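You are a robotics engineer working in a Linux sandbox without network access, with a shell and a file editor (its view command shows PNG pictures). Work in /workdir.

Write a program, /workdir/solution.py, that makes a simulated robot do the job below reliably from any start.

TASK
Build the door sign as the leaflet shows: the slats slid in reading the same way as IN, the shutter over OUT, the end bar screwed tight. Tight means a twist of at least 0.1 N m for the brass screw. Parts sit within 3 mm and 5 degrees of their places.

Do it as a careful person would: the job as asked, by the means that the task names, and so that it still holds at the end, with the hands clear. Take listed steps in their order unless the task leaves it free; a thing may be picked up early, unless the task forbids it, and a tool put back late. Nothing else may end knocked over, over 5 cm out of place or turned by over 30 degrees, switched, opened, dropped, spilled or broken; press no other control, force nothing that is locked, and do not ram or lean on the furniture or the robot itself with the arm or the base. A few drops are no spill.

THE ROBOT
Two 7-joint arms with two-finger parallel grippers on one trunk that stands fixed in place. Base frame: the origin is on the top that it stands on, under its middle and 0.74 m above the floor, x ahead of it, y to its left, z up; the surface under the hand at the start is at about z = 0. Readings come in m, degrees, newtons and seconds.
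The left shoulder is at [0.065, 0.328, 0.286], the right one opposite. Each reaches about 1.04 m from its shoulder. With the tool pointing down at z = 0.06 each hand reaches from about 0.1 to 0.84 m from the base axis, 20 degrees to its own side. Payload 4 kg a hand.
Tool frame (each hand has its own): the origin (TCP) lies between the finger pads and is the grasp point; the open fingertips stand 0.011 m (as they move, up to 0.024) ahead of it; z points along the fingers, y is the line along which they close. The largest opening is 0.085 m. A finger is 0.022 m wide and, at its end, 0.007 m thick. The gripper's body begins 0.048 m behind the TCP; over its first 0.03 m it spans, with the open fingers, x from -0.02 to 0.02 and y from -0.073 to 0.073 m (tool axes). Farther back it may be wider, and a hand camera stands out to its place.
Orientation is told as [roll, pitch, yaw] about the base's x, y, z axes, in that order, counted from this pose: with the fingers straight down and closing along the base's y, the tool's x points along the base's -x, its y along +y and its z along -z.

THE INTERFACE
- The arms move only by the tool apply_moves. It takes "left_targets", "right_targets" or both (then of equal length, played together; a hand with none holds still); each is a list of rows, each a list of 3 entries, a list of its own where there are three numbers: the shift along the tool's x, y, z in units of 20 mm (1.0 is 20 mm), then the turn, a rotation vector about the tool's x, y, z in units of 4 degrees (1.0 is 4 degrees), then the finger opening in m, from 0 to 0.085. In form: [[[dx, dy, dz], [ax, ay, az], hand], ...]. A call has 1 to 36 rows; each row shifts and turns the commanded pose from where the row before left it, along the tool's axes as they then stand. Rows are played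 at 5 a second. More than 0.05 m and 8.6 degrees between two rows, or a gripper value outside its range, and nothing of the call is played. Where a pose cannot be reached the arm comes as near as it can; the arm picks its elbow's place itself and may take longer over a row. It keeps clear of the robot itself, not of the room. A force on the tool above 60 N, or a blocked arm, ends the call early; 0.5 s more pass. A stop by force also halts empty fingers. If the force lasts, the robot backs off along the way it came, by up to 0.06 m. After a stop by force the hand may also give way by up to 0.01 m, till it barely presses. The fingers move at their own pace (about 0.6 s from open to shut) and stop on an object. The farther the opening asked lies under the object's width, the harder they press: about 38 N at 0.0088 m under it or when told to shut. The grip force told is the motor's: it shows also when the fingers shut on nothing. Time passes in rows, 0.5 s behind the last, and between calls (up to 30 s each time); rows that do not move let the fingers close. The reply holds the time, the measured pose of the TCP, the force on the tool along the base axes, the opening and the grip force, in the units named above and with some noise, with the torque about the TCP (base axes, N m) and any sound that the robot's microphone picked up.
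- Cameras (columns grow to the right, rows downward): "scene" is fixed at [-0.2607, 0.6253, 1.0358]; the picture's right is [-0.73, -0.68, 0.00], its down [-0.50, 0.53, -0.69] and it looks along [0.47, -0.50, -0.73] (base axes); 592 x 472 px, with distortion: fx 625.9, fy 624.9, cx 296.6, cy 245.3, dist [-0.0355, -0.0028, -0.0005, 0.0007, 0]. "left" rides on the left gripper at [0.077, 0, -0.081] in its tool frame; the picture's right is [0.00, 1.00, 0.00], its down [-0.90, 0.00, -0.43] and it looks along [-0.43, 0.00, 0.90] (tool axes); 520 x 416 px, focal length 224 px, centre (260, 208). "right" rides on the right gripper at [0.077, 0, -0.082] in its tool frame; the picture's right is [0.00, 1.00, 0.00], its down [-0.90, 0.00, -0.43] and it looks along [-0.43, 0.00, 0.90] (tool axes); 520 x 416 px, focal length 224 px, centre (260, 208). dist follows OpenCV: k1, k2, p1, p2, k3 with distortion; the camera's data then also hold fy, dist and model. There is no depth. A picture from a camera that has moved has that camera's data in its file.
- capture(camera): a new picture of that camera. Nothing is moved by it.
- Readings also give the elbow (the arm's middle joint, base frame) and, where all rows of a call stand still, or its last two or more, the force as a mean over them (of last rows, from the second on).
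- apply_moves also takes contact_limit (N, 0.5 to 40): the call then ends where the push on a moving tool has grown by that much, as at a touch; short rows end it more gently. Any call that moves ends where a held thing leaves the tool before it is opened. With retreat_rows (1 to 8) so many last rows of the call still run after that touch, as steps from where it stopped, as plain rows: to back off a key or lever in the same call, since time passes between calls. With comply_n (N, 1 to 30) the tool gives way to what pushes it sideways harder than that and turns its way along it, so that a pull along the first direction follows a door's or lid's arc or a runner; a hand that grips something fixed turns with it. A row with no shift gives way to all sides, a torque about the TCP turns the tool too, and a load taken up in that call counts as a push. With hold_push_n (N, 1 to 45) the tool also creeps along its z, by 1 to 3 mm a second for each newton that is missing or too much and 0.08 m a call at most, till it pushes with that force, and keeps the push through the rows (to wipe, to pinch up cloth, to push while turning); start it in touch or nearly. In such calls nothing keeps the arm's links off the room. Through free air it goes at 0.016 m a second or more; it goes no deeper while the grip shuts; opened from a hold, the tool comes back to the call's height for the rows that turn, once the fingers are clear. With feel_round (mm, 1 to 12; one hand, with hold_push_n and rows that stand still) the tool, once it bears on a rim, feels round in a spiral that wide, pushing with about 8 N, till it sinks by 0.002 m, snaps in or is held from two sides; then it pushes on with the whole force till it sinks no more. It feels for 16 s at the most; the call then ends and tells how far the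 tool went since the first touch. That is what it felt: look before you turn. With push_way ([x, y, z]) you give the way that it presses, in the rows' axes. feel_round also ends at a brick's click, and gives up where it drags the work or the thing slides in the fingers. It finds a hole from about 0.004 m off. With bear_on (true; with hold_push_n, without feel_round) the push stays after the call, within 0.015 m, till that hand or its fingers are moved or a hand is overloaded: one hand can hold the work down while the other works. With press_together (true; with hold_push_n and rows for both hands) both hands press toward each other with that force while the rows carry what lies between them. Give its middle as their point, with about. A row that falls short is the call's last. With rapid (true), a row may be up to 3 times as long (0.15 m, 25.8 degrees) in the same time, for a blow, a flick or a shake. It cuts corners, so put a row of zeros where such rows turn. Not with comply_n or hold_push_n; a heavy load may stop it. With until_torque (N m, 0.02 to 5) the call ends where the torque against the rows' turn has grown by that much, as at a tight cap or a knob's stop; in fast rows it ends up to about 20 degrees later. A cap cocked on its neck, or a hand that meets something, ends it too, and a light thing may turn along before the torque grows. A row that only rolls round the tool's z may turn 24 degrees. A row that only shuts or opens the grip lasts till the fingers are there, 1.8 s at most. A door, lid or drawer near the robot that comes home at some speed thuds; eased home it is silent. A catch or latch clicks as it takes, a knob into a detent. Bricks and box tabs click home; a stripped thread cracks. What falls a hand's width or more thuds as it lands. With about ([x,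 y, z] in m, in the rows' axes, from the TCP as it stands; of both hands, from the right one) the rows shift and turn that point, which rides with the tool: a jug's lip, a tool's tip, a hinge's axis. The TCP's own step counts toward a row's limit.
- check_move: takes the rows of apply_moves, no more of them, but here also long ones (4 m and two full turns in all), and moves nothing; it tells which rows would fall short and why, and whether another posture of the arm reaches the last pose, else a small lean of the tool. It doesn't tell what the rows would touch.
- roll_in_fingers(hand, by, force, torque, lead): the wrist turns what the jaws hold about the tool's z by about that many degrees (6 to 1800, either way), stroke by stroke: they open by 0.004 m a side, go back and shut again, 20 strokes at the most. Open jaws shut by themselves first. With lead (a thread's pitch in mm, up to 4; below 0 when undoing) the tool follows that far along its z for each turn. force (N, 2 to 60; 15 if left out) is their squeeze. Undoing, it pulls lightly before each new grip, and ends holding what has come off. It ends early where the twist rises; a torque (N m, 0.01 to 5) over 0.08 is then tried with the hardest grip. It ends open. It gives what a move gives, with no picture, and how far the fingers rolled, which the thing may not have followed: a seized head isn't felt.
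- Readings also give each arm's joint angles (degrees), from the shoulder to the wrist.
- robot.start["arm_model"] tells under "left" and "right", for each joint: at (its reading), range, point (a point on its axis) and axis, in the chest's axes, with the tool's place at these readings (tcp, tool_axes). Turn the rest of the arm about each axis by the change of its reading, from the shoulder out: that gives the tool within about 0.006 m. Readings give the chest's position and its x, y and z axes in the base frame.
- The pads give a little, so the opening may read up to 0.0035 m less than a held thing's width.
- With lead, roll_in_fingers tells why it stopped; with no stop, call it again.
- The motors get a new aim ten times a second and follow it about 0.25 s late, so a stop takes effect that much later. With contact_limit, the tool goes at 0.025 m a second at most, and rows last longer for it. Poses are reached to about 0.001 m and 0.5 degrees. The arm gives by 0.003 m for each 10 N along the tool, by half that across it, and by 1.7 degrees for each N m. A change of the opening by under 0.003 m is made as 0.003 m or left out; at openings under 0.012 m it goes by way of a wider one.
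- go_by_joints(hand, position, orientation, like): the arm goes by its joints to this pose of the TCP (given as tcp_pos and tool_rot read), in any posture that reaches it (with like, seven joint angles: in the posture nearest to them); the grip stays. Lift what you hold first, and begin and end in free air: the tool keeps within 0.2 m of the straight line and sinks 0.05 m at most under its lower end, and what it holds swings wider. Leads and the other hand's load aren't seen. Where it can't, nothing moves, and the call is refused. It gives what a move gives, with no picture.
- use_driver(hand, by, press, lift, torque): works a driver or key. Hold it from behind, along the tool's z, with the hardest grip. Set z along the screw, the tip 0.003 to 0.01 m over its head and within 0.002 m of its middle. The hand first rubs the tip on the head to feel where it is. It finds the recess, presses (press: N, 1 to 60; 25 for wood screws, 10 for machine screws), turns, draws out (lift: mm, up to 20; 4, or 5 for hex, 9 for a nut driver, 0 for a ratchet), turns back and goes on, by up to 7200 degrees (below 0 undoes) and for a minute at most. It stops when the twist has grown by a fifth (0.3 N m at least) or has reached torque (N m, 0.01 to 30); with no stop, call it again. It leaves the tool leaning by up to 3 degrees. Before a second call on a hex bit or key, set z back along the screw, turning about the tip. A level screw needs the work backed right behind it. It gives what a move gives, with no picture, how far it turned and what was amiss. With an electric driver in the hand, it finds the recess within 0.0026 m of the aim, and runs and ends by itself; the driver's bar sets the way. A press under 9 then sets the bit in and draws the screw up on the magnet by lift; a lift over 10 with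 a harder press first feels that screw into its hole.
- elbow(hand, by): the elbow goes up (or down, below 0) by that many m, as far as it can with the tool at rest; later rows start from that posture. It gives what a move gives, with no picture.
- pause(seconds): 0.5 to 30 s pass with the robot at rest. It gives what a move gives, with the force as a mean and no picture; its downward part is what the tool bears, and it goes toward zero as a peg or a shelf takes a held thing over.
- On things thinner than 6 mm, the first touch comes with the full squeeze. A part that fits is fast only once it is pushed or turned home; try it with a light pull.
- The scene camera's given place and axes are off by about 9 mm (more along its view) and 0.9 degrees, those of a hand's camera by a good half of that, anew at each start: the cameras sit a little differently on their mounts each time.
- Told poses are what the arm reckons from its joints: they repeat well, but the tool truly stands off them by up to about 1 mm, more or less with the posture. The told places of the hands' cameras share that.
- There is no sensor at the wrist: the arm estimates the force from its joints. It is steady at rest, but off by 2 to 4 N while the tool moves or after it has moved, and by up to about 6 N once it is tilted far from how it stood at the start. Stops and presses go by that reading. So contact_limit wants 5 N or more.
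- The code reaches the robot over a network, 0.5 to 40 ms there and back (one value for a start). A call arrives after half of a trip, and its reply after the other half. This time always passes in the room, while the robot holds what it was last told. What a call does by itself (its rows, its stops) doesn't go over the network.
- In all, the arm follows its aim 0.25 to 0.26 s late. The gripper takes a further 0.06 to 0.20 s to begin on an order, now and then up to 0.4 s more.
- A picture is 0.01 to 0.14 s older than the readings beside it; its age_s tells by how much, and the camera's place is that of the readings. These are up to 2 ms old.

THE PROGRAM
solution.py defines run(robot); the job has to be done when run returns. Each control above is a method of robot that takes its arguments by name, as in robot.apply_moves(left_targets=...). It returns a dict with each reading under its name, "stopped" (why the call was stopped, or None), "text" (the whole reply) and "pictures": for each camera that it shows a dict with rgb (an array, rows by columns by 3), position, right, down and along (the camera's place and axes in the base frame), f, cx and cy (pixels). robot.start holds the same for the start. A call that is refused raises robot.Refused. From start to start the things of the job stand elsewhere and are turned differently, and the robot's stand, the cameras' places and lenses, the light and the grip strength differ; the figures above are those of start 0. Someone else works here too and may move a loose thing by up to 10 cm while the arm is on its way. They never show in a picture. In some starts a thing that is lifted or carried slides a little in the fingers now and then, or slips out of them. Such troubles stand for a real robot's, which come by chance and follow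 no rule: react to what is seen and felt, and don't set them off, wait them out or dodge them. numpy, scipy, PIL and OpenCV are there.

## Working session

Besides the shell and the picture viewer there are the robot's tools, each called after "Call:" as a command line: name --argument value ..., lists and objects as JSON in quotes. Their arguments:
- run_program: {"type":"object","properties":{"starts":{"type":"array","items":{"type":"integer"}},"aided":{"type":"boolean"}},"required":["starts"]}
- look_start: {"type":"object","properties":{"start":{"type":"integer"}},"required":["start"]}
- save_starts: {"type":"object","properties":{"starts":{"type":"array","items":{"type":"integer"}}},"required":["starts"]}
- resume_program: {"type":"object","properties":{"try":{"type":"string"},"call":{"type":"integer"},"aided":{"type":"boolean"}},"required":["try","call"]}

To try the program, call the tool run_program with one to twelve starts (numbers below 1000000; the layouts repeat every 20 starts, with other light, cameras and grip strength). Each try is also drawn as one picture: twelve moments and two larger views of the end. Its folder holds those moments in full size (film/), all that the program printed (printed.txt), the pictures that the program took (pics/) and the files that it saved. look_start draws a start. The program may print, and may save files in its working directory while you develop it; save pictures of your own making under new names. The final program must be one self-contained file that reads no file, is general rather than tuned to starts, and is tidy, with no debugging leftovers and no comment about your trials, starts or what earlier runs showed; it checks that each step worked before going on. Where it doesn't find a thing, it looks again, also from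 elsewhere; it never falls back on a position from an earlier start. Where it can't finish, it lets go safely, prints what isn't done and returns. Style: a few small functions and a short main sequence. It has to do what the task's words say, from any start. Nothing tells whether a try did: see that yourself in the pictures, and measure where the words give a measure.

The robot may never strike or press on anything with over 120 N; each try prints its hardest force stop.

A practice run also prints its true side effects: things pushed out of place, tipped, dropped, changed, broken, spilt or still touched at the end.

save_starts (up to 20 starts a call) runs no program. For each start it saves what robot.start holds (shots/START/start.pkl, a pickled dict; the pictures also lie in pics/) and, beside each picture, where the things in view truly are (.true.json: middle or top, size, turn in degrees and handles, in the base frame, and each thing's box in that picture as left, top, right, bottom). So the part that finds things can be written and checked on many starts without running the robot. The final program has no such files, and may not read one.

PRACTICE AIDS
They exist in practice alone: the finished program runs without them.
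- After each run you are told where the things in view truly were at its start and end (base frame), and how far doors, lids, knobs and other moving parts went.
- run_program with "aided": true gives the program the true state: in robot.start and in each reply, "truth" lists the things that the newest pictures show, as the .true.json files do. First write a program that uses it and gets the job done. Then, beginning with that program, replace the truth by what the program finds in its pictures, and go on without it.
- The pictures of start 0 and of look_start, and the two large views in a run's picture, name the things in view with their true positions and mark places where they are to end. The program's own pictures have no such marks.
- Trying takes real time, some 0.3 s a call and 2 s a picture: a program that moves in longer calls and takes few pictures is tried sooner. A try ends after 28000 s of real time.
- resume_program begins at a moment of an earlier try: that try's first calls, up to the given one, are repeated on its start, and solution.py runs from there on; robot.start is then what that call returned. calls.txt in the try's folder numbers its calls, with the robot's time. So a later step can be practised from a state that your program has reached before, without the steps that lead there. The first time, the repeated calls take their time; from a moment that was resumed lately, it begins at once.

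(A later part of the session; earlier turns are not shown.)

```bash
cd /workdir; cat dev/p3_bench.py dev/p4_hands.py
```

```text
# Balls (x, y, z, radius) in the tool's frame that stand for the camera, the knuckles, the body and the wrist.
HAND_SHAPE = np.array([(0.077, 0.03, -0.085, 0.025), (0.077, -0.03, -0.085, 0.025), (0, 0.025, -0.02, 0.016), (0, -0.025, -0.02, 0.016),
                       (0, 0.04, -0.055, 0.025), (0, -0.04, -0.055, 0.025), (0, 0, -0.11, 0.045), (0, 0, -0.2, 0.045), (0, 0, -0.31, 0.06)])
LANE = np.array([(x, y, 0) for x in np.arange(0.125, 0.24, 0.018) for y in np.arange(-0.02, 0.06, 0.018)])


class Bench:
    """Where the bench is free, and where something low or tall stands on it."""

    STEP = 0.004

    def __init__(self, views, things, arms):
        self.things, self.pillars = things, np.array([arm.base for arm in arms] + [(0, 0)])
        self.corner, ticks = things[0].pose[:2, 3] - 0.7, np.arange(0, 1.4, self.STEP)
        taken, odd = (chart(views, colour, frame(*self.corner, 0.008), ticks, ticks) < 0.65 for colour in ("bench", "plain"))
        taken, odd = taken.astype(np.uint8), odd.astype(np.uint8)
        for thing in things:
            for layer in (taken, odd) if thing.pose is not None else ():
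                fill(layer, self.cells(moved(thing.pose, thing.box(0.012))), 0)
        tall = cv2.morphologyEx(odd, cv2.MORPH_OPEN, cv2.getStructuringElement(cv2.MORPH_ELLIPSE, (17, 17)))
        _, labels, stats, _ = cv2.connectedComponentsWithStats(taken | tall)
        taken = (taken | tall) * (stats[labels, cv2.CC_STAT_AREA] > 16)
        self.low, self.tall = ((cv2.distanceTransform(1 - layer, cv2.DIST_L2, 5) - cv2.distanceTransform(layer, cv2.DIST_L2, 5)) * self.STEP
                               for layer in (taken, tall))

    def cells(self, points):
        return (points[..., :2] - self.corner) / self.STEP

    def room(self, points, *ignored):
        """How far rows of points are from anything on the bench."""
        gaps = [thing.distance(points) for thing in self.things if thing.pose is not None and not thing.fitted and thing not in ignored]
        return np.min(gaps + [sample(self.low, self.cells(points))], 0)

    def headroom(self, points):
        """How far rows of points are from tall things, which mostly lean away, and from the robot's pillars."""
        pillars = np.linalg.norm(points[..., None, :2] - self.pillars, axis=-1).min(-1) - 0.05
        return np.minimum(sample(self.tall, self.cells(points)) + 0.3 * points[..., 2], pillars)

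    def effort(self, arm, tool, thing):
        """How awkward it is to hold the thing with the tool at this pose: below 1 it is easy."""
        strain = arm.strain(tool, frame(z=0.06) @ tool)
        if np.isinf(strain):
            return strain
        tips = [(x, side * (thing.width / 2 + 0.009), 0.016, 0.005) for x in (-0.006, 0.006) for side in (1, -1)]
        balls = np.vstack([HAND_SHAPE, tips])
        points = moved(tool, balls[None, :, :3])
        low = np.where(points[..., 2] - balls[:, 3] < 0.02, self.room(points, thing), 1)
        gap = (np.minimum(self.headroom(points), low) - balls[:, 3]).min()
        return strain + 100 * max(0.0, 0.008 - gap) + 500 * max(0.0, -gap)

    def route(self, arm, goal):
        """The bow of a sweep that keeps off tall things and takes a load over few others; also whether those are high."""
        start, end, board, options = arm.polar(arm.aim), arm.polar(goal), self.things[0], []
        shallow = [thing for thing in self.things if thing.pose is not None and thing.high[2] < 0.017 and not thing.raised]
        for out, aside, early in product((0, -0.05, 0.05, -0.1, 0.1, -0.16, 0.16), (0, -8, 8, -16, 16, -28, 28), (0, -0.25, 0.25)):
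            bow = np.array([out, aside, 0, early * (end - start)[3], 0])
            poses = arm.sweep(goal, 0.04, bow)
            radii = np.linalg.norm(poses[:, :2, 3] - arm.base, axis=1)
            tight = np.maximum(0.015 + HAND_SHAPE[:, 3] - self.headroom(moved(poses, HAND_SHAPE[:, :3])), 0).max(1)
            cost, high = 100 * tight.sum() + 1000 * (radii.min() < min(0.25, start[0], end[0]) - 0.001 or radii.max() > 0.73), False
            if arm.load:
                rim = moved(poses @ arm.held, arm.load.rim())
                tracks = (board.distance(rim) < 0.008) & (moved(np.linalg.inv(board.pose), rim)[..., 0] < MOUTH + 0.004)
                high = (tracks | (self.room(rim, arm.load, board, *shallow) < 0.005)).any()
                over = tracks.any(1).sum() * 2 + (self.room(rim, arm.load, board) < 0.008).any(1).sum() + (board.distance(rim) < 0).any(1).sum()
                cost += 2 * over + 5 * high + 500 * np.maximum(0.01 - self.headroom(rim), 0).max(1).sum()
            if cost == 0 and not options:
                return bow, high
            options.append((cost + len(poses) + 10 * abs(out) + abs(aside) / 20 + abs(early), bow, high))
        return min(options, key=lambda option: option[0])[1:]

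    def spots(self, thing):
        """Poses where the thing could lie with room round it, nearest first."""
        board, ticks = self.things[0], np.arange(-0.39, 0.4, 0.03)
        poses = np.array([frame(*board.pose[:2, 3] + (x, y), 0, yaw) for x in ticks for y in ticks for yaw in range(0, 360, 30)])
        room = self.room(moved(poses, thing.rim()), thing).min(1)
        lane = np.linalg.norm(poses[:, None, :2, 3] - moved(board.pose, LANE)[:, :2], axis=-1).min(1) * (1 if thing.top > 0.012 else np.inf)
        rank = np.linalg.norm(poses[:, :2, 3] - thing.pose[:2, 3], axis=1) - 5 * np.minimum(room, 0.05) - 3 * np.minimum(lane, 0.08)
        return [poses[i] for i in np.argsort(rank) if room[i] > 0.02]

    def board_moves(self, arms):
        """Shifts and turns of the board, the best first, after which slats can be slid in and an arm reaches everything."""
        board, ticks = self.things[0], np.arange(-0.24, 0.25, 0.02)
        moves = np.array([(x, y, 0, turn) for x in ticks for y in ticks for turn in range(-180, 180, 15)])
        cost = np.hypot(np.linalg.norm(moves[:, :2], axis=1), moves[:, 3] / 600)
        cost += 0.05 * (cost > 0.001)
        allowed = np.minimum(self.room(moved(board.pose, board.rim()[None]), board), 0.012)
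        for share in np.linspace(0.1, 1, 10):
            poses = board.pose @ np.array([frame(*move * share) for move in moves])
            cost += 20 * np.maximum(allowed - self.room(moved(poses, board.rim()), board), 0).max(1)
        flat = [thing for thing in self.things if thing.high[2] < 0.013]
        cost += 100 * np.maximum(0.01 - self.room(moved(poses, LANE), board, *flat).min(1), 0)
        work = moved(poses, [(x, y, 0.1) for x, y in ((-0.01, -TRACK), (HOLE, 0), (0.15, TRACK), (0.21, 0), (0.21, TRACK))])
        cost += 20 * np.maximum(0.1 - self.headroom(work).min(1), 0)
        reach = [abs(np.linalg.norm(work[..., :2] - arm.base, axis=-1) - 0.475).max(1) for arm in arms]
        cost += 20 * np.maximum(np.min(reach, 0) - 0.213, 0)
        return moves[np.argsort(cost)], np.sort(cost)


class Hands:
    """Finding, picking up, carrying and putting down the things of the job."""

    SURVEY = 0.33

    def __init__(self, robot):
        self.robot, self.things = robot, things()
        self.board = self.things[0]
        self.arms = [Arm(robot, "left"), Arm(robot, "right")]
        self.bench = None

    def look(self, arm):
        return View(arm, self.robot.capture(camera=arm.side)["pictures"][arm.side])

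    def reach(self, arm, goal, opening=0.085):
        """Takes the empty hand to the goal, the other arm out of the way."""
        for other in self.arms:
            if other is not arm:
                other.park()
        arm.unpark(goal)
        arm.rise(min(goal[2, 3], 0.1))
        arm.opening = opening
        return arm.travel(goal, self.bench.route(arm, goal)[0]) if self.bench else arm.travel(goal)

    def easiest(self, poses, thing=None):
        """The arm and the tool pose that are least awkward."""
        options = [(self.bench.effort(arm, pose, thing or self.board) + arm.parked, arm, pose) for arm in self.arms for pose in poses]
        return min(options, key=lambda option: option[0])[1:]

    def locate(self, views, thing, centre, radius, least=0.3, levels=(0.0,)):
        """Updates the thing's pose from the pictures; tells whether it was there."""
        others = [other for other in self.things if other is not thing and other.pose is not None]
        fits = [(0.0, None)]
        for level in levels:
            taken = [moved(other.pose, other.solids[1] if level and other is self.board else other.box(0.004))
                     for other in others if not (level and thing.text)]
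            for score, rough in search(views, thing, centre, radius, level, taken)[:2]:
                for turned in (rough, rough @ frame(0.022, yaw=180)) if thing.name == "screw" else (rough,):
                    pose, share = refine(views, thing.solids, turned, level > 0)
                    if not level or (pose[2, 3] > 0.003 and self.bench.room(moved(pose, thing.rim()[None]), thing).min() < 0.005):
                        fits.append((score * share, pose))
        quality, pose = max(fits, key=lambda fit: fit[0])
        if quality < least:
            return False
        if thing.text:
            pose = pose @ frame(yaw=180 * (reading(views, thing, pose) < 0))
        elif thing.colour == "grey" and thing.pose is not None:
            pose = pose @ frame(yaw=180 * (pose[:2, 0] @ thing.pose[:2, 0] < 0))
        thing.pose = pose
        return True

    def confirm(self, view, thing):
        """Refines the thing's pose where it still lies about as expected."""
        pose, share = refine([view], thing.solids, thing.pose)
        if share < (0.55 if thing is self.board else 0.4):
            return False
        middle = hole(view, pose @ frame(z=thing.top)) if thing.name == "end bar" else None
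        thing.pose = pose if middle is None else pose @ frame(middle[0])
        return True

    def look_round(self, arm, radius, azimuth, height):
        views = []
        for twist in (0, 60, 120):
            arm.travel(arm.at(radius, azimuth, height, twist * arm.sign))
            views.append(self.look(arm))
        return views

    def survey(self):
        """Finds the board and the parts, and maps the bench."""
        for arm in self.arms:
            arm.untangle()
        views = [view for arm in self.arms for view in self.look_round(arm, *arm.polar(arm.aim)[:2], self.SURVEY)]
        spare = [(arm, azimuth * arm.sign) for azimuth in (-55, -10) for arm in self.arms]
        while not self.locate(views, self.board, np.array([0.3, 0.0]), 0.85, 0.15):
            if not spare:
                raise Unfinished("the board is not to be found")
            arm, azimuth = spare.pop(0)
            self.reach(arm, arm.at(0.3, azimuth, self.SURVEY, 0))
            views += self.look_round(arm, 0.3, azimuth, self.SURVEY)
        self.bench = Bench(views, self.things, self.arms)
        for arm in self.arms:
            arm.park()
        self.arms = [arm for arm in self.arms if arm.polar(self.board.pose)[0] < 0.85]
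        views = [view for view in views if view.arm in self.arms] + [view for arm in self.arms for view in self.calibrate(arm)]
        for thing in self.things[1:]:
            if not self.locate(views, thing, self.board.pose[:2, 3], 0.55, 0.1):
                self.find(thing)
        self.bench = Bench(views, self.things, self.arms)

    def calibrate(self, arm):
        """Learns how the camera sits on the hand from views of the board."""
        for _ in range(3):
            radius, azimuth = arm.polar(self.board.pose)[:2]
            radius, views = np.clip(radius, 0.28, 0.64), []
            for aside, height, twist in ((0.13, 0.22, 0), (0.03, 0.1, 120), (0, 0.08, 0), (-0.03, 0.1, -120), (-0.13, 0.22, 0)):
                poses = [arm.at(radius, azimuth + np.degrees(aside / radius) * arm.sign, height, t) for t in range(-120, 121, 20)]
                self.reach(arm, min(poses, key=lambda pose: self.bench.effort(arm, pose, self.board) + abs(arm.polar(pose)[3] - twist) / 100))
                views.append(self.look(arm))
            guesses = [self.board.pose for view in views if self.locate([view], self.board, self.board.pose[:2, 3], 0.15, 0.05)]
            if len(guesses) == len(views):
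                pose, share = refine(views, self.board.solids, guesses[2], guesses=guesses)
                if share > 0.65:
                    self.board.pose = pose
                    return views
                arm.mount = np.zeros(6)
        raise Unfinished("the " + arm.side + " camera does not agree with the board")

    def find(self, thing):
        """Searches the bench from several places, beginning where the thing was last."""
        last = (self.board if thing.pose is None else thing).pose[:2, 3]
        spots = sorted((last + (x, y) for x in np.arange(-0.4, 0.5, 0.2) for y in np.arange(-0.4, 0.5, 0.2)), key=lambda s: np.linalg.norm(s - last))
        for spot in spots:
            poses = [frame(*spot, 0.2, yaw) @ pointing() for yaw in range(0, 360, 45)]
            arm, pose = self.easiest(poses, thing)
            if self.bench.effort(arm, pose, thing) < 2:
                self.reach(arm, pose)
                views = self.look_round(arm, *arm.polar(pose)[:3])
                if thing is not self.board:
                    self.follow(views)
                if self.locate(views, thing, spot, 0.25, 0.25, (0.0,) if thing is self.board else (0.0, FACE)):
                    return
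        raise Unfinished("the " + thing.name + " is not to be found")

    def pick(self, arm, thing, grip):
        """Takes hold of the thing; False if it has moved or was missed, with its pose brought up to date."""
        expected = thing.pose
        self.reach(arm, frame(z=0.085) @ expected @ grip, 0.06)
        view = self.look(arm)
        if not ((thing.raised or self.locate([view], thing, expected[:2, 3], 0.13)) and self.confirm(view, thing)):
            self.find(thing)
            return False
        if np.linalg.norm((thing.pose - expected)[:2, 3]) > 0.015 or thing.pose[:2, 0] @ expected[:2, 0] < 0.9:
            return False
        arm.opening = thing.width + 0.014
        arm.slide(frame(z=0.028) @ thing.pose @ grip)
        if self.confirm(self.look(arm), thing) and arm.slide(thing.pose @ grip, 0.005, contact_limit=8):
            arm.grip(0.0)
            if abs(arm.width - thing.width + 0.0005) < (0.008 if thing.raised else 0.0025):
                arm.reference, thing.pose = self.look(arm), arm.squared(thing.pose, grip)
                self.confirm(arm.reference, thing)
                arm.load, arm.held = thing, np.linalg.inv(arm.pose) @ arm.squared(thing.pose, grip)
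                return True
            arm.grip(thing.width + 0.014)
        arm.rise(0.1)
        return False

    def carry(self, arm, goal):
        """Takes the load gently over the goal, the tool upright; False if it was dropped on the way."""
        radius, azimuth, height, twist, _ = arm.polar(arm.tool_for(goal))
        over = arm.at(np.clip(radius, 0.25, 0.71), azimuth, height, twist)
        bow, high = self.bench.route(arm, over)
        height = 0.009 + max(0.036 if high else FACE, *(moved(pose, arm.load.corners)[:, 2].min() for pose in (goal, arm.aim @ arm.held)))
        if arm.slide(arm.lifted(arm.aim, height), 0.008):
            arm.play([arm.lifted(pose, height) for pose in [*arm.sweep(over, 0.025, bow), over]])
        return not self.dropped(arm)

    def dropped(self, arm):
        thing = arm.load
        if arm.width > thing.width - 0.003 and "left the tool" not in str(arm.stopped):
            return False
        thing.pose = frame(*arm.pose[:2, 3], 0, heading(thing.pose))
        arm.rise(0.1)
        arm.load = None
        self.find(thing)
        return True

    def steady(self, arm, view):
        """Whether the load sits in the fingers as it did when it was gripped."""
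        shifts = creep(arm.reference, view, arm.load, arm.held)
        return abs(shifts[:, 0][shifts[:, 1] > 0.8]).max(initial=0) < 1.1 and (shifts[:, 1] > 0.8).any()

    def lower(self, arm, spot):
        """Sets the load down at the spot that it hangs over."""
        if arm.slide(frame(z=0.022) @ arm.tool_for(spot), 0.02):
            arm.slide(frame(z=0.0003) @ arm.tool_for(spot), 0.005, contact_limit=6)
        if not self.dropped(arm):
            arm.load.pose = spot
            arm.release()
            arm.rise(0.1)

    def put_aside(self, arm):
        grip = np.linalg.inv(arm.held)
        spot = min(self.bench.spots(arm.load)[:300], key=lambda spot: max(self.bench.effort(arm, spot @ grip, arm.load), 0.5))
        if self.carry(arm, spot):
            self.lower(arm, spot)

    def plan(self, thing, pose, grips, goals):
        """The least awkward way to take the thing from the pose to one of the goals: effort, arm, grip, goal."""
        options = [(np.inf, None, None, None)]
        for arm in self.arms:
            for grip in grips:
                effort = self.bench.effort(arm, pose @ grip, thing) + 0.2 * arm.parked + 5 * abs(grip[0, 3])
                for index, goal in enumerate(goals if effort < np.inf else ()):
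                    options.append((effort + self.bench.effort(arm, goal @ grip, thing), arm, grip, index))
        return min(options, key=lambda option: option[0])

    def detour(self, thing, goals):
        """A plan to lay the thing where it can be taken to a goal with ease."""
        best = (np.inf, None, None, None)
        for spot in self.bench.spots(thing)[:800]:
            onward = self.plan(thing, spot, thing.grips, goals)[0]
            if onward < min(best[0], 1):
                effort, arm, grip, _ = self.plan(thing, thing.pose, thing.spare_grips, [spot])
                if effort + onward < best[0] - 0.3:
                    best = (effort + onward, arm, grip, spot)
            if best[0] < 0.6:
                break
        return best

    def fetch(self, thing, places):
        """Brings the thing over one of the places, given in the board's frame; returns the arm and that place."""
        for _ in range(12):
            goals = [self.board.pose @ place for place in places]
            effort, arm, grip, index = self.plan(thing, thing.pose, thing.grips, goals)
            detour = self.detour(thing, goals) if effort > 1.8 or thing.raised else (np.inf,)
            if detour[0] + 1 < (np.inf if thing.raised else effort):
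                _, arm, grip, spot = detour
                if self.pick(arm, thing, grip) and self.carry(arm, spot):
                    self.lower(arm, spot)
            elif arm is None:
                break
            elif self.pick(arm, thing, grip) and self.carry(arm, self.board.pose @ frame(0.015) @ places[index]):
                view = self.look(arm)
                there = self.confirm(view, self.board)
                if there and self.steady(arm, view):
                    return arm, places[index]
                if not there:
                    self.locate([view], self.board, self.board.pose[:2, 3], 0.13, 0.15)
                self.put_aside(arm)
                if not there:
                    self.inspect(HOLE, 0)
                    self.clear_lane()
        raise Unfinished("the " + thing.name + " could not be brought to the board")

    def inspect(self, x, y):
        """Looks straight down on a point of the board and brings the board's pose up to date."""
        for _ in range(3):
            before = self.board.pose
            arm, pose = self.easiest([before @ frame(x, y, 0.125, yaw) @ frame(-0.077) @ pointing() for yaw in (180, 135, 225, 90, 270, 45, 315, 0)])
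            self.reach(arm, pose)
            view = self.look(arm)
            if not self.follow([view]):
                self.find(self.board)
            if np.linalg.norm(moved(before, [x, y, 0]) - moved(self.board.pose, [x, y, 0])) < 0.02:
                return view
        raise Unfinished("the board keeps moving")

    def follow(self, views):
        """Follows the board where it has been pushed along or turned a little."""
        starts = [frame(shift) for shift in np.arange(0, -0.04, -0.006)] + [frame(HOLE, yaw=turn) @ frame(-HOLE) for turn in (-4, -8, -12, -16)]
        pose, share = max((refine(views, self.board.solids, self.board.pose @ start) for start in starts), key=lambda fit: fit[1])
        if share > 0.55:
            self.board.pose = pose
        return share > 0.55

    def feel(self, x, y, highest):
        """The height of what lies at a point of the board, felt with the shut fingers."""
        arm, pose = self.easiest([self.board.pose @ frame(x, y, fingertip(0), yaw) @ pointing() for yaw in (90, -90)])
        self.reach(arm, frame(z=0.06) @ pose, 0.0)
        arm.slide(frame(z=highest + 0.003) @ pose, 0.015)
        arm.slide(frame(z=BAR_TOP - 0.004) @ pose, 0.002, contact_limit=6)
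        height = arm.pose[2, 3] - fingertip(0)
        arm.rise(0.07)
        return height

    def clear_lane(self):
        """Drags the board by its inner rails where there is no room or reach to slide the slats in."""
        board = self.board
        for _ in range(0 if any(thing.fitted for thing in self.things) else 6):
            moves, costs = self.bench.board_moves(self.arms)
            if any(cost < costs[0] + 0.06 and abs(move).max() < 1e-6 for move, cost in zip(moves, costs)):
                return
            for move in moves[:100]:
                path = [board.pose @ frame(*move * share) for share in np.linspace(0, 1, int(max(np.hypot(*move[:2]) / 0.01, abs(move[3]) / 3)) + 2)]
                options = [(max(self.bench.effort(arm, pose @ grip, board) for pose in path), arm, grip) for arm in self.arms for grip in board.grips]
                effort, arm, grip = min(options, key=lambda option: option[0])
                if effort < 2:
                    break
            else:
                return
            if self.pick(arm, board, grip):
                arm.play([arm.tool_for(pose) for pose in path[1:] + path[-1:]])
                board.pose = frame(*(arm.pose @ arm.held)[:2, 3], 0, heading(arm.pose @ arm.held))
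                arm.release()
                self.inspect(0, 0)
                if np.linalg.norm((board.pose - path[-1])[:2, 3]) < 0.008:
                    return
```

```bash
cd /workdir; cat dev/p5_job.py dev/log.py dev/lg.sh dev/rv.py dev/build.sh
```

```text
def start_in_track(hands, slat, track, lift):
    """Sets the slat's nose under the rails and lets go; False if it did not go in."""
    half, board = slat.high[0], hands.board
    depth = min(0.03, half / 2)
    arm, place = hands.fetch(slat, [frame(MOUTH + 0.006 + half, track, FACE + lift, yaw) for yaw in ((0,) if slat.text else (0, 180))])
    mouth = arm.tool_for(board.pose @ place)
    if not (arm.slide(frame(z=0.005) @ mouth, 0.01) and arm.slide(mouth, 0.002)) and hands.dropped(arm):
        return False
    nose = [-half * place[0, 0], 0, 0]
    sag = moved(board.pose @ place, nose) - moved(arm.pose @ arm.held, nose)
    arm.slide(frame(*sag) @ arm.tool_for(board.pose @ frame(-0.006 - depth) @ place), 0.004)
    if hands.dropped(arm):
        return False
    view = hands.look(arm)
    if hands.follow([view]) and hands.steady(arm, view):
        x, y, _ = moved(np.linalg.inv(board.pose) @ arm.pose @ arm.held, nose)
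        if x < MOUTH - 0.6 * depth and abs(y - track) < 0.003:
            slat.pose = board.pose @ frame(x + half, track, FACE, heading(place))
            arm.release()
            arm.rise(0.06)
            return True
    arm.slide(frame(*board.pose[:2, 0] * (depth + 0.01)) @ arm.aim, 0.004)
    hands.put_aside(arm)
    hands.inspect(HOLE, 0)
    return False


def push_home(hands, slat, track, rear):
    """Pushes the slat's rear end with the shut fingers until it lies against the closed end."""
    home = CLOSED_END + 2 * slat.high[0]
    ends = [frame(x, track, FACE + 0.0035 + fingertip(0)) for x in (rear + 0.019, home + 0.009)]
    options = [[hands.board.pose @ end @ frame(yaw=yaw) @ pointing() for end in ends] for yaw in (0, 180)]
    _, arm, (start, end) = min(((max(hands.bench.effort(arm, pose, slat) for pose in poses) + arm.parked, arm, poses)
                                for arm in hands.arms for poses in options), key=lambda option: option[0])
    hands.reach(arm, frame(z=0.03) @ start, 0.0)
    arm.slide(start, 0.005, contact_limit=8)
    arm.slide(end, 0.007)
    arm.slide(frame(*hands.board.pose[:2, 0] * 0.005) @ arm.aim)
    view = hands.inspect(home, track)
    xs = np.arange(home - 0.006, home + 0.16, 0.0005)
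    plane = hands.board.pose @ frame(0, track, FACE + 0.007)
    bare = sum(chart([view], colour, plane, xs, np.arange(-0.007, 0.0071, 0.001)).mean(0) for colour in ("wood", "green"))
    return xs[(bare > 0.5).argmax()] - home


def slide_in(hands, slat, track):
    for lift in (0.0008, 0.0015, 0.0002, 0.001, 0.002):
        if start_in_track(hands, slat, track, lift):
            slat.fitted, rear = True, moved(np.linalg.inv(hands.board.pose), slat.pose[:3, 3])[0] + slat.high[0]
            for _ in range(3):
                if abs(push_home(hands, slat, track, rear)) < 0.002:
                    slat.pose = None
                    return
            break
    raise Unfinished("the " + slat.name + " is not slid home")


def set_bar(hands, bar):
    for _ in range(4):
        arm, place = hands.fetch(bar, [frame(HOLE, 0, FACE - 0.0003, yaw) for yaw in (90, -90)])
        goal = arm.tool_for(hands.board.pose @ place)
        arm.slide(frame(z=0.008) @ goal, 0.01)
        error = (goal - frame(z=-0.008) @ arm.pose)[:3, 3]
        arm.slide(frame(*error[:2] * 0.7) @ goal, 0.002, contact_limit=6)
        if hands.dropped(arm):
            continue
        arm.release()
        top = hands.feel(HOLE, 0, 0.034)
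        if abs(top - BAR_TOP) < 0.0015:
            bar.fitted, bar.pose = True, None
            return
        bar.pose = hands.board.pose @ frame(HOLE, 0, top - bar.top, heading(place))
    raise Unfinished("the end bar is not in its pocket")


def stand_screw(hands, screw):
    """Drops the screw into the bar's hole, feeling for it before letting go."""
    upright = pitch(90) @ np.linalg.inv(SCREW_LYING)
    offsets = [(0, 0), (1.5, 0), (-1.5, 0), (0, 1.5), (0, -1.5), (3, 0), (-3, 0), (1.5, 1.5), (-1.5, -1.5), (1.5, -1.5), (-1.5, 1.5)]
    for _ in range(5):
        arm, place = hands.fetch(screw, [frame(HOLE, 0, BAR_TOP + 0.024, yaw) @ upright for yaw in range(0, 360, 30)])
        rim = arm.tool_for(hands.board.pose @ place)
        arm.travel(frame(z=0.015) @ rim)
        for offset in offsets:
            aim = frame(*moved(frame(yaw=heading(rim)), [*offset, 0]) / 1000) @ rim
            arm.slide(frame(z=0.003) @ aim, 0.004)
            arm.slide(frame(z=-0.0085) @ aim, 0.002, contact_limit=6)
            entered = arm.pose[2, 3] < rim[2, 3] - 0.005
            if entered or arm.width < screw.width - 0.003:
                break
            arm.slide(frame(z=0.004) @ arm.aim)
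        if hands.dropped(arm):
            continue
        if not (entered and hands.steady(arm, hands.look(arm))):
            arm.slide(frame(z=0.012) @ arm.aim, 0.004)
            hands.put_aside(arm)
            continue
        arm.release()
        arm.rise(0.1)
        view = hands.inspect(HOLE, 0)
        if hole(view, hands.board.pose @ frame(HOLE, 0, BAR_TOP, 90)) is None and hands.feel(HOLE, 0, 0.04) > 0.029:
            screw.fitted, screw.pose = True, None
            return
        screw.pose = hands.board.pose @ frame(HOLE)
        hands.find(screw)
    raise Unfinished("the screw is not in its hole")


def tighten(hands):
    """Rolls the screw down between the fingertips until the loose board turns along with it."""
    board = hands.board
    for _ in range(6):
        before = board.pose
        arm, pose = hands.easiest([before @ frame(HOLE, 0, BAR_TOP + fingertip(0.02), yaw) @ pointing() for yaw in (0, 180)])
        hands.reach(arm, frame(z=0.05) @ pose, 0.022)
        hands.confirm(hands.look(arm), board)
        pose = board.pose @ np.linalg.inv(before) @ pose
        arm.slide(frame(z=0.004) @ pose, 0.01)
        arm.slide(frame(z=-0.003) @ pose, 0.001, contact_limit=5)
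        height = arm.pose[2, 3] + 0.0014
        radius, azimuth = arm.polar(pose)[:2]
        start = arm.at(radius, azimuth, height, 75)
        arm.slide(frame(z=0.004) @ arm.aim)
        arm.travel(frame(z=0.003) @ start)
        arm.slide(start, 0.001)
        arm.slide(frame(*(start - arm.pose)[:3, 3] * 0.7) @ start)
        for _ in range(3):
            arm.note(hands.robot.roll_in_fingers(hand=arm.side, by=1200, force=15, torque=0.08, lead=0.01))
            if arm.stopped:
                break
        arm.aim, arm.opening = arm.pose, 0.022
        arm.rise(0.1)
        hands.inspect(HOLE, 0)
        if wrap(heading(before) - heading(board.pose)) > 2 and hands.feel(HOLE, 0, 0.037) < 0.031:
            return
    raise Unfinished("the screw does not get tight")


def run(robot):
    hands = Hands(robot)
    _, name, hours, bar, shutter, screw = hands.things
    steps = [("find the parts", hands.survey),
             ("make room at the board's mouth", hands.clear_lane),
             ("slide in the name slat", lambda: slide_in(hands, name, TRACK)),
             ("slide in the hours slat", lambda: slide_in(hands, hours, 0.0)),
             ("slide the shutter over OUT", lambda: slide_in(hands, shutter, -TRACK)),
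             ("set the end bar", lambda: set_bar(hands, bar)),
             ("put in the screw", lambda: stand_screw(hands, screw)),
             ("tighten the screw", lambda: tighten(hands))]
    try:
        while steps:
            steps[0][1]()
            steps.pop(0)
    except (Unfinished, robot.Refused) as reason:
        print(f"Stopped: {reason}. Not done:", ", ".join(what for what, _ in steps))
    for arm in hands.arms:
        if arm.load:
            hands.put_aside(arm)
        arm.park()


import builtins, pickle, time, traceback
_L = open('log.txt', 'w'); _T = {}; _N = [0]; _D = [0]; _V = []; _H = []; _NOW = [0]
_NAMES = {'board': 'door sign board', 'screw': 'brass screw'}
def log(*a): builtins.print('%4d %4.0f' % (_N[0], _NOW[0]), ' ' * _D[0], *a, file=_L, flush=True)
def _p(p): return '(%.1f,%.1f,%.1f,%.1f%s)' % (*p[:3, 3] * 1e3, heading(p), ' p%.0f' % np.degrees(np.arcsin(p[2, 0])) if abs(p[2, 0]) > .02 else '')
def _s(x):
    if isinstance(x, (Thing,)): return x.name
    if isinstance(x, Arm): return x.side[0].upper()
    if isinstance(x, View): return 'v%d' % x.n
    if isinstance(x, Hands): return ''
    if isinstance(x, np.ndarray): return _p(x) if x.shape == (4, 4) else str(np.round(x, 3).tolist())
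    if isinstance(x, (float, np.floating)): return '%.4g' % x
    if isinstance(x, (list, tuple)): return '[' + ','.join(map(_s, x)) + ']' if len(x) < 5 else '[%d]' % len(x)
    return str(x)
def _true(th):
    t = _T.get(_NAMES.get(th.name, th.name))
    if t: return frame(*t['centre'], t['yaw'] + (90 if th.name == 'end bar' else 0))
def _err(th):
    T = _true(th)
    if T is None or th.pose is None: return '' if th.pose is None else _p(th.pose)
    d = np.linalg.inv(th.pose @ frame(.011 * (th.name == 'screw'))) @ T
    return _p(th.pose) + ' true' + _p(d)
def _wrap(owner, name, enter=True, extra=None):
    f = getattr(owner, name) if owner else globals()[name]
    def g(*a, **k):
        head = name + ' ' + ' '.join(_s(x) for x in a)
        if enter: log(head)
        _D[0] += 1
        try: r = f(*a, **k)
        finally: _D[0] -= 1
        if r is not None or extra: log(name if enter else head, '->', _s(r), extra(*a) if extra else '')
        return r
    setattr(owner, name, g) if owner else globals().__setitem__(name, g)
def _inboard():
    B = _true(_H[0].board)
    return '' if B is None else ' '.join(th.name[:2] + _p(np.linalg.inv(frame(*B[:2, 3], 0, heading(B))) @ _true(th)) for th in _H[0].things[1:] if _true(th) is not None and np.linalg.norm((_true(th) - B)[:2, 3]) < .17)
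def _heldtrue(h, arm, v):
    T = _true(arm.load); P = arm.pose @ arm.held
    return str(np.round(creep(arm.reference, v, arm.load, arm.held), 2).tolist()) + ('' if T is None else ' true' + _p(np.linalg.inv(P) @ T) + ' tilt %s' % _T[_NAMES.get(arm.load.name, arm.load.name)].get('tilt'))
for _n in ('survey', 'find', 'pick', 'carry', 'lower', 'put_aside', 'fetch', 'feel', 'clear_lane'): _wrap(Hands, _n)
_wrap(Hands, 'inspect', False, lambda *a: _inboard())
_wrap(Hands, 'calibrate', True, lambda h, a: _s(a.mount * 1e3) + _err(h.board))
_wrap(Hands, 'locate', False, lambda h, v, th, *a: _err(th))
_wrap(Hands, 'confirm', False, lambda h, v, th: 's%.2f ' % _SH[-1] + _err(th))
_wrap(Hands, 'follow', False, lambda h, v: 's%.2f ' % max(_SH[-11:]) + _err(h.board))
_wrap(Hands, 'steady', False, _heldtrue)
_wrap(Hands, 'detour', False)
_route = Bench.route
def _route2(b, arm, goal):
    r = _route(b, arm, goal)
    if r[0].any() or r[1]: log('route', _s(r))
    return r
Bench.route = _route2
for _n in ('start_in_track', 'push_home', 'set_bar', 'stand_screw', 'tighten'): _wrap(None, _n)
_SH = []; _refine = refine
def refine(*a, **k):
    r = _refine(*a, **k); _SH.append(r[1]); return r
_look = Hands.look
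def _look2(h, arm):
    v = _look(h, arm); v.n = _N[0]
    _V.append(dict(n=v.n, side=arm.side, pose=arm.pose, width=arm.width, mount=arm.mount, lever=arm.lever, held=arm.held, load=arm.load and arm.load.name, truth=dict(_T), poses={t.name: t.pose for t in h.things}))
    pickle.dump(_V, open('views.pkl', 'wb')); return v
Hands.look = _look2
_init = Hands.__init__
def _init2(h, robot): _init(h, robot); _H.append(h)
Hands.__init__ = _init2
_play = Arm.play
def _play2(arm, poses, **k):
    r = _play(arm, poses, **k)
    if not r: log('!', arm.side[0], 'wanted', _p(poses[-1]), 'at', _p(arm.pose), 'w%.1f' % (arm.width * 1e3), arm.stopped, np.round(arm.reply[arm.side + '_joint angles']).astype(int).tolist() if not arm.stopped else '')
    return r
Arm.play = _play2
class _Robot:
    def __init__(self, robot): self.r, self.start, self.Refused = robot, robot.start, robot.Refused
    def __getattr__(self, name):
        def call(**k):
            r = getattr(self.r, name)(**k); _N[0] += 1; _NOW[0] = r.get('time', _NOW[0])
            for t in r.get('truth') or (): _T[t['name']] = t
            if name == 'roll_in_fingers': log('roll', k, r['stopped'], r.get('fingers rolled'), [l for l in r['text'].split('\n') if 'roll' in l or 'sound' in l][:3])
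            return r
        return call
_run = run
def run(robot):
    for t in robot.start.get('truth') or (): _T[t['name']] = t
    try: _run(_Robot(robot))
    except Exception: log(traceback.format_exc()); raise
    log('END', _inboard())
#!/bin/bash
# lg.sh RUN from to : compact log
awk -v a=${2:-0} -v b=${3:-99999} '$1>=a && $1<=b' /workdir/runs/$1/log.txt | sed -E 's/; the commanded pose.*//; s/\((right|left) hand\)//; s/-0\.0([,)])/0\1/g; s/\.0([,)])/\1/g; s/the force on the tool changed by as much as was asked/TOUCH/; s/ +/ /g; s/^ //; s/ -> True/ OK/; s/ -> False/ NO/' | cut -c1-${W:-170}
import pickle,glob,sys,types,json,os
sys.path.insert(0,'/workdir')
from src import *
np.set_printoptions(suppress=True,precision=1,linewidth=200)
NAMES={'board':'door sign board','screw':'brass screw'}
class Run:
    def __init__(s,name):
        s.dir='/workdir/runs/'+name; s.V=pickle.load(open(s.dir+'/views.pkl','rb'))
        s.files=[f for f in sorted(glob.glob(s.dir+'/pics/*.png'),key=lambda f:int(os.path.basename(f).split('_')[0])) if not os.path.basename(f).startswith('000_')]
        s.files=s.files[-len(s.V):]
        s.index={v['n']:i for i,v in enumerate(s.V)}
    def __getitem__(s,n):
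        d=s.V[s.index[n]]; f=s.files[s.index[n]]; assert d['side'] in f
        j=json.load(open(f[:-4]+'.json')); j=j.get('camera',j) if isinstance(j.get('camera'),dict) else j
        j['rgb']=cv2.imread(f)[...,::-1].copy()
        a=types.SimpleNamespace(pose=d['pose'],width=d['width'],mount=d['mount'],lever=d['lever'],held=d['held'],side=d['side'])
        v=View(a,j); v.raw=j['rgb']; v.d=d; v.n=n; v.poses=d['poses']; v.truth=d['truth']; return v
def true(v,th):
    t=v.truth.get(NAMES.get(th.name,th.name))
    return None if t is None else frame(*t['centre'][:2],max(t['foot_top_z'][0],0),t['yaw']+(90 if th.name=='end bar' else 0))
def draw(v,solids,pose,k=2,span=3,im=None):
    im=cv2.resize(v.raw[...,::-1],None,fx=k,fy=k,interpolation=cv2.INTER_CUBIC) if im is None else im
    pts,nr=outline(v,solids,pose)
    for u in v.project(moved(pose,pts)): cv2.circle(im,tuple(int(x) for x in np.round((u+.5)*k-.5)),0,(0,0,255),-1)
    pts,nr,seen,_=edges(v,solids,pose,span); u=v.project(moved(pose,pts)); u=u+nr*(seen-(u*nr).sum(1))[:,None]
    for x in u: cv2.circle(im,tuple(int(y) for y in np.round((x+.5)*k-.5)),0,(0,255,0),-1)
    return im
def sheet(ims,cols,out='/tmp/o.png'):
    h=max(i.shape[0] for i in ims); w=max(i.shape[1] for i in ims); rows=-(-len(ims)//cols); S=np.zeros((rows*h,cols*w,3),np.uint8)
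    for k,i in enumerate(ims): S[k//cols*h:k//cols*h+i.shape[0],k%cols*w:k%cols*w+i.shape[1]]=i
    cv2.imwrite(out,S)
def label(im,t):
    im=np.ascontiguousarray(im); cv2.putText(im,str(t),(4,16),0,.55,(0,255,255),2); return im
if __name__=='__main__':
    R=Run(sys.argv[1]); k=float(sys.argv[2]); ns=[int(a) for a in sys.argv[3:]]
    sheet([label(cv2.resize(R[n].raw[...,::-1],None,fx=k,fy=k,interpolation=cv2.INTER_CUBIC if k>1 else cv2.INTER_AREA),n) for n in ns],min(len(ns),max(1,int(1600/(520*k)))))
#!/bin/bash
cd /workdir; cat dev/p[0-9]_*.py > src.py; cat src.py > solution.py; for h in "$@"; do cat dev/$h.py >> solution.py; done; python -m py_compile solution.py
```

```bash
cd /workdir; ls runs | tail -12; dev/lg.sh 023_start3 20 400 | head -120
```

```text
022_start0
022_start11
022_start17
022_start5
022_start7
022_start8
023_start0
023_start11
023_start15
023_start3
023_start8
023_start9
20 43 calibrate L
31 65 route [[0, 28, 0, -35, 0.0],False]
33 70 locate [v24] board [0.164, 0.108] 0.15 0.05 OK (166.9,115.9,0,-98.7) true(3.2,4.6,12,-0.3)
33 70 locate [v26] board [0.167, 0.116] 0.15 0.05 OK (160.1,108.3,0,-98.7) true(-5.3,10.2,12,-0.3)
33 70 locate [v28] board [0.16, 0.108] 0.15 0.05 OK (172,117.7,0,-98.9) true(5.8,-0.1,12,-0.1)
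33 70 locate [v31] board [0.172, 0.118] 0.15 0.05 OK (174.4,110.9,0,-98.9) true(-0.6,-3.5,12,-0.1)
33 70 locate [v33] board [0.174, 0.111] 0.15 0.05 OK (175.7,117.9,0,-98.7) true(6.5,-3.8,12,-0.3)
33 70 calibrate -> [5] [5.683, -3.917, 4.078, -2.893, 5.517, -2.809](170.4,112.4,0,-98.9) true(0.2,0.7,12,-0.1)
33 70 calibrate R
49 109 locate [v40] board [0.17, 0.112] 0.15 0.05 OK (167.5,119.8,0,-98.9) true(7.2,4.7,12,-0.1)
49 109 locate [v42] board [0.167, 0.12] 0.15 0.05 OK (167.7,105.7,0,-98.9) true(-6.8,2.3,12,-0.1)
49 109 locate [v44] board [0.168, 0.106] 0.15 0.05 OK (166.2,110,0,-98.9) true(-2.7,4.4,12,-0.1)
49 109 locate [v47] board [0.166, 0.11] 0.15 0.05 OK (177.5,112.4,0,-98.9) true(1.4,-6.3,12,-0.1)
49 109 locate [v49] board [0.177, 0.112] 0.15 0.05 OK (164.8,116.5,0,-99.1) true(3.5,6.8,12,0.1)
49 109 calibrate -> [5] [2.942, 2.801, 2.159, 5.444, -9.324, -2.004](171.1,111.8,0,-98.8) true(-0.2,-0.1,12,-0.2)
49 109 locate [16] name slat [0.171, 0.112] 0.55 0.1 OK (421.8,194.1,0,-89) true(-1.9,0.3,6,0)
49 109 locate [16] hours slat [0.171, 0.112] 0.55 0.1 OK (322.2,123,0,-89.4) true(0,0.8,6,0.4)
49 109 locate [16] end bar [0.171, 0.112] 0.55 0.1 OK (280.2,-241.8,0,169.8) true(-1.5,-2.1,8,-179.8)
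49 109 locate [16] shutter [0.171, 0.112] 0.55 0.1 OK (400.2,-46.6,0,157.6) true(-0.5,-0.9,11,0.4)
49 109 locate [16] screw [0.171, 0.112] 0.55 0.1 OK (334.3,-77.4,0,-168.7) true(-0.6,-0.4,4,-0.3)
49 109 clear_lane 
49 109 pick R board (0,0,38.7,180)
51 129 locate [v51] board [0.171, 0.112] 0.13 OK (170.6,112,0,-98.8) true(-0.1,0.4,12,-0.2)
51 129 confirm v51 board OK s0.83 (170.5,112,0,-98.8) true(-0.1,0.4,12,-0.2)
53 131 confirm v53 board OK s0.97 (171.2,112.9,0,-98.7) true(0.9,-0.1,12,-0.3)
56 135 confirm v56 board OK s0.76 (171.7,112.6,0,-98.8) true(0.7,-0.6,12,-0.2)
56 135 pick OK 
61 140 follow [v61] OK s0.80 (174.3,132.3,0,-98.8) true(-0.8,0.5,12,-0.2)
61 140 inspect 0 0 -> v61 ho(-13.3,147.7,6,10)
61 140 start_in_track name slat 0.03575 0.0008
61 140 fetch name slat [(145.3,35.8,16.8,0)]
61 140 pick R name slat (0,0,28,180)
63 143 locate [v63] name slat [0.422, 0.194] 0.13 OK (422.6,195.6,0,-89) true(-0.4,-0.6,6,0)
63 143 confirm v63 name slat OK s0.80 (422.6,195.5,0,-89) true(-0.5,-0.6,6,0)
65 145 confirm v65 name slat OK s0.87 (422.4,195.3,0,-89) true(-0.7,-0.4,6,0)
68 148 confirm v68 name slat OK s0.71 (423.9,195.6,0,-89.4) true(-0.4,0.1,6,0.4)
68 148 pick OK 
68 148 carry R (185.3,-31.6,16.8,-98.8)
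68 148 route [[0, 0, 0, -5.396, 0.0],True]
70 154 carry OK 
71 154 confirm v71 board OK s0.82 (175.1,132,0,-99) true(-1,-0.2,12,0)
71 154 steady R v71 OK [[-0.25, 0.89], [0, 1.0], [0, 0.97], [0, 0.99], [0, 0.92]] true(0.6,-0.1,5.2,0.3) tilt 0
71 154 fetch -> [R,(145.3,35.8,16.8,0)] 
75 159 follow [v75] OK s0.87 (175.1,132.5,0,-98.9) true(-0.5,-0.2,12,-0.1)
75 159 steady R v75 OK [[-0.25, 0.92], [0, 0.99], [0, 0.97], [0, 0.99], [0, 0.94]] true(0.1,-0.5,5.9,0.3) tilt 0
77 162 start_in_track OK 
77 162 push_home name slat 0.03575 0.1895
81 174 ! r wanted (60,-505,220,-180) at (56.6,-501.7,218.4,179.4) w36.0 None [-8, -33, 50, 136, 27, 68, -138]
90 198 follow [v90] OK s1.00 (174.9,134.3,0,-98.7) true(0.3,0.1,12,-0.3)
90 198 inspect 0.0593 0.03575 -> v90 na(-20.8,35.2,22,1) ho(-12.3,147.9,6,10)
90 198 push_home -> 0.0015 
90 198 start_in_track hours slat 0 0.0008
90 198 fetch hours slat [(145.3,0,16.8,0)]
90 198 pick L hours slat (0,0,28,0)
92 202 locate [v92] hours slat [0.322, 0.123] 0.13 OK (320.9,122.7,0,-89.2) true(-0.3,2.1,6,0.2)
92 202 confirm v92 hours slat OK s0.80 (320.9,122.6,0,-89.2) true(-0.3,2.1,6,0.2)
94 204 confirm v94 hours slat OK s0.90 (321.4,123.1,0,-89.4) true(0.1,1.6,6,0.4)
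97 207 confirm v97 hours slat OK s0.91 (320.4,123.1,0,-89.6) true(0.1,0.6,5,0.6)
97 207 pick OK 
97 207 carry L (150.7,-24.1,16.8,-98.7)
97 207 route [[0.05, 0, 0, 0, 0.0],False]
99 212 carry OK 
100 212 confirm v100 board NO s0.25 (174.9,134.3,0,-98.7) true(0.3,0.1,12,-0.3)
100 212 locate [v100] board [0.175, 0.134] 0.13 0.15 NO (174.9,134.3,0,-98.7) true(0.3,0.1,12,-0.3)
100 212 put_aside L
100 212 carry L (324.9,104.3,0,-90)
100 212 route [[0.05, 0, 0, -6.647, 0.0],False]
102 218 carry OK 
102 218 lower L (324.9,104.3,0,-90)
104 221 ! l wanted (324.9,105.2,27.4,-90) at (324.6,106.9,27.1,-89.7) w24.8 stopped in row 6 : TOUCH
108 225 follow [v108] OK s0.71 (174.4,135.2,0,-98.7) true(1.1,0.7,12,-0.3)
108 225 inspect 0.07 0 -> v108 na(-20.8,35.2,22,1) ho(4.2,152.5,6,9)
108 225 clear_lane 
108 225 pick L hours slat (0,0,28,0)
110 228 locate [v110] hours slat [0.325, 0.104] 0.13 OK (323.2,105.4,0,-90.1) true(-0.6,1.8,6,0.1)
110 228 confirm v110 hours slat OK s0.90 (323.2,105.4,0,-90.1) true(-0.6,1.8,6,0.1)
112 230 confirm v112 hours slat OK s0.91 (323.6,105.9,0,-90.2) true(-0.1,1.4,6,0.2)
115 233 confirm v115 hours slat OK s0.87 (323.3,105.6,0,-90.4) true(-0.4,0.7,6,0.4)
115 233 pick OK 
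115 233 carry L (150.2,-23.2,16.8,-98.7)
115 233 route [[0.05, 0, 0, -6.693, 0.0],False]
117 238 carry OK 
118 238 confirm v118 board NO s0.29 (174.4,135.2,0,-98.7) true(1.1,0.7,12,-0.3)
118 238 locate [v118] board [0.174, 0.135] 0.13 0.15 NO (174.4,135.2,0,-98.7) true(1.1,0.7,12,-0.3)
118 238 put_aside L
118 238 carry L (324.4,105.2,0,-90)
118 238 route [[0.05, 0, 0, -6.659, 0.0],False]
120 244 carry OK 
120 244 lower L (324.4,105.2,0,-90)
126 252 follow [v126] OK s0.82 (174.9,134.5,0,-98.7) true(0.5,0.2,12,-0.3)
126 252 inspect 0.07 0 -> v126 na(-20.8,35.2,22,1) ho(4.2,152.5,6,9)
126 252 clear_lane 
126 252 pick L hours slat (0,0,28,0)
128 254 locate [v128] hours slat [0.324, 0.105] 0.13 OK (323.8,104.7,0,-90.6) true(-1.3,1.2,6,0.6)
128 254 confirm v128 hours slat OK s0.93 (323.8,104.7,0,-90.6) true(-1.3,1.2,6,0.6)
130 256 confirm v130 hours slat OK s0.89 (324.1,105.2,0,-90.5) true(-0.8,0.9,6,0.5)
133 259 confirm v133 hours slat OK s0.85 (323.4,105,0,-90.9) true(-1,0.6,6,0.9)
133 259 pick OK 
133 259 carry L (150.5,-23.9,16.8,-98.7)
133 259 route [[0.05, 0, 0, -6.753, 0.0],False]
135 264 carry OK 
136 264 confirm v136 board NO s0.09 (174.9,134.5,0,-98.7) true(0.5,0.2,12,-0.3)
136 264 locate [v136] board [0.175, 0.135] 0.13 0.15 NO (174.9,134.5,0,-98.7) true(0.5,0.2,12,-0.3)
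136 264 put_aside L
136 264 carry L (324.9,104.5,0,-90)
136 264 route [[0.05, 0, 0, -6.63, 0.0],False]
138 270 carry OK 
138 270 lower L (324.9,104.5,0,-90)
144 278 follow [v144] OK s0.78 (174.9,134.7,0,-98.7) true(0.7,0.2,12,-0.3)
144 278 inspect 0.07 0 -> v144 na(-20.8,35.2,22,1) ho(5,153.7,6,9)
144 278 clear_lane 
144 278 pick L hours slat (0,0,28,0)
146 280 locate [v146] hours slat [0.325, 0.105] 0.13 OK (324.3,104.7,0,-90.1) true(-0.3,1.7,6,0.1)
146 280 confirm v146 hours slat OK s0.80 (324.3,104.7,0,-90.1) true(-0.3,1.7,6,0.1)
148 282 confirm v148 hours slat OK s0.88 (324.4,105,0,-90.4) true(-0.1,1.6,6,0.4)
151 285 confirm v151 hours slat OK s0.89 (323.8,105,0,-90.4) true(0,1.2,6,0.4)
151 285 pick OK 
151 285 carry L (150.5,-23.8,16.8,-98.7)
151 285 route [[0.05, 0, 0, -6.707, 0.0],False]
153 291 carry OK 
```

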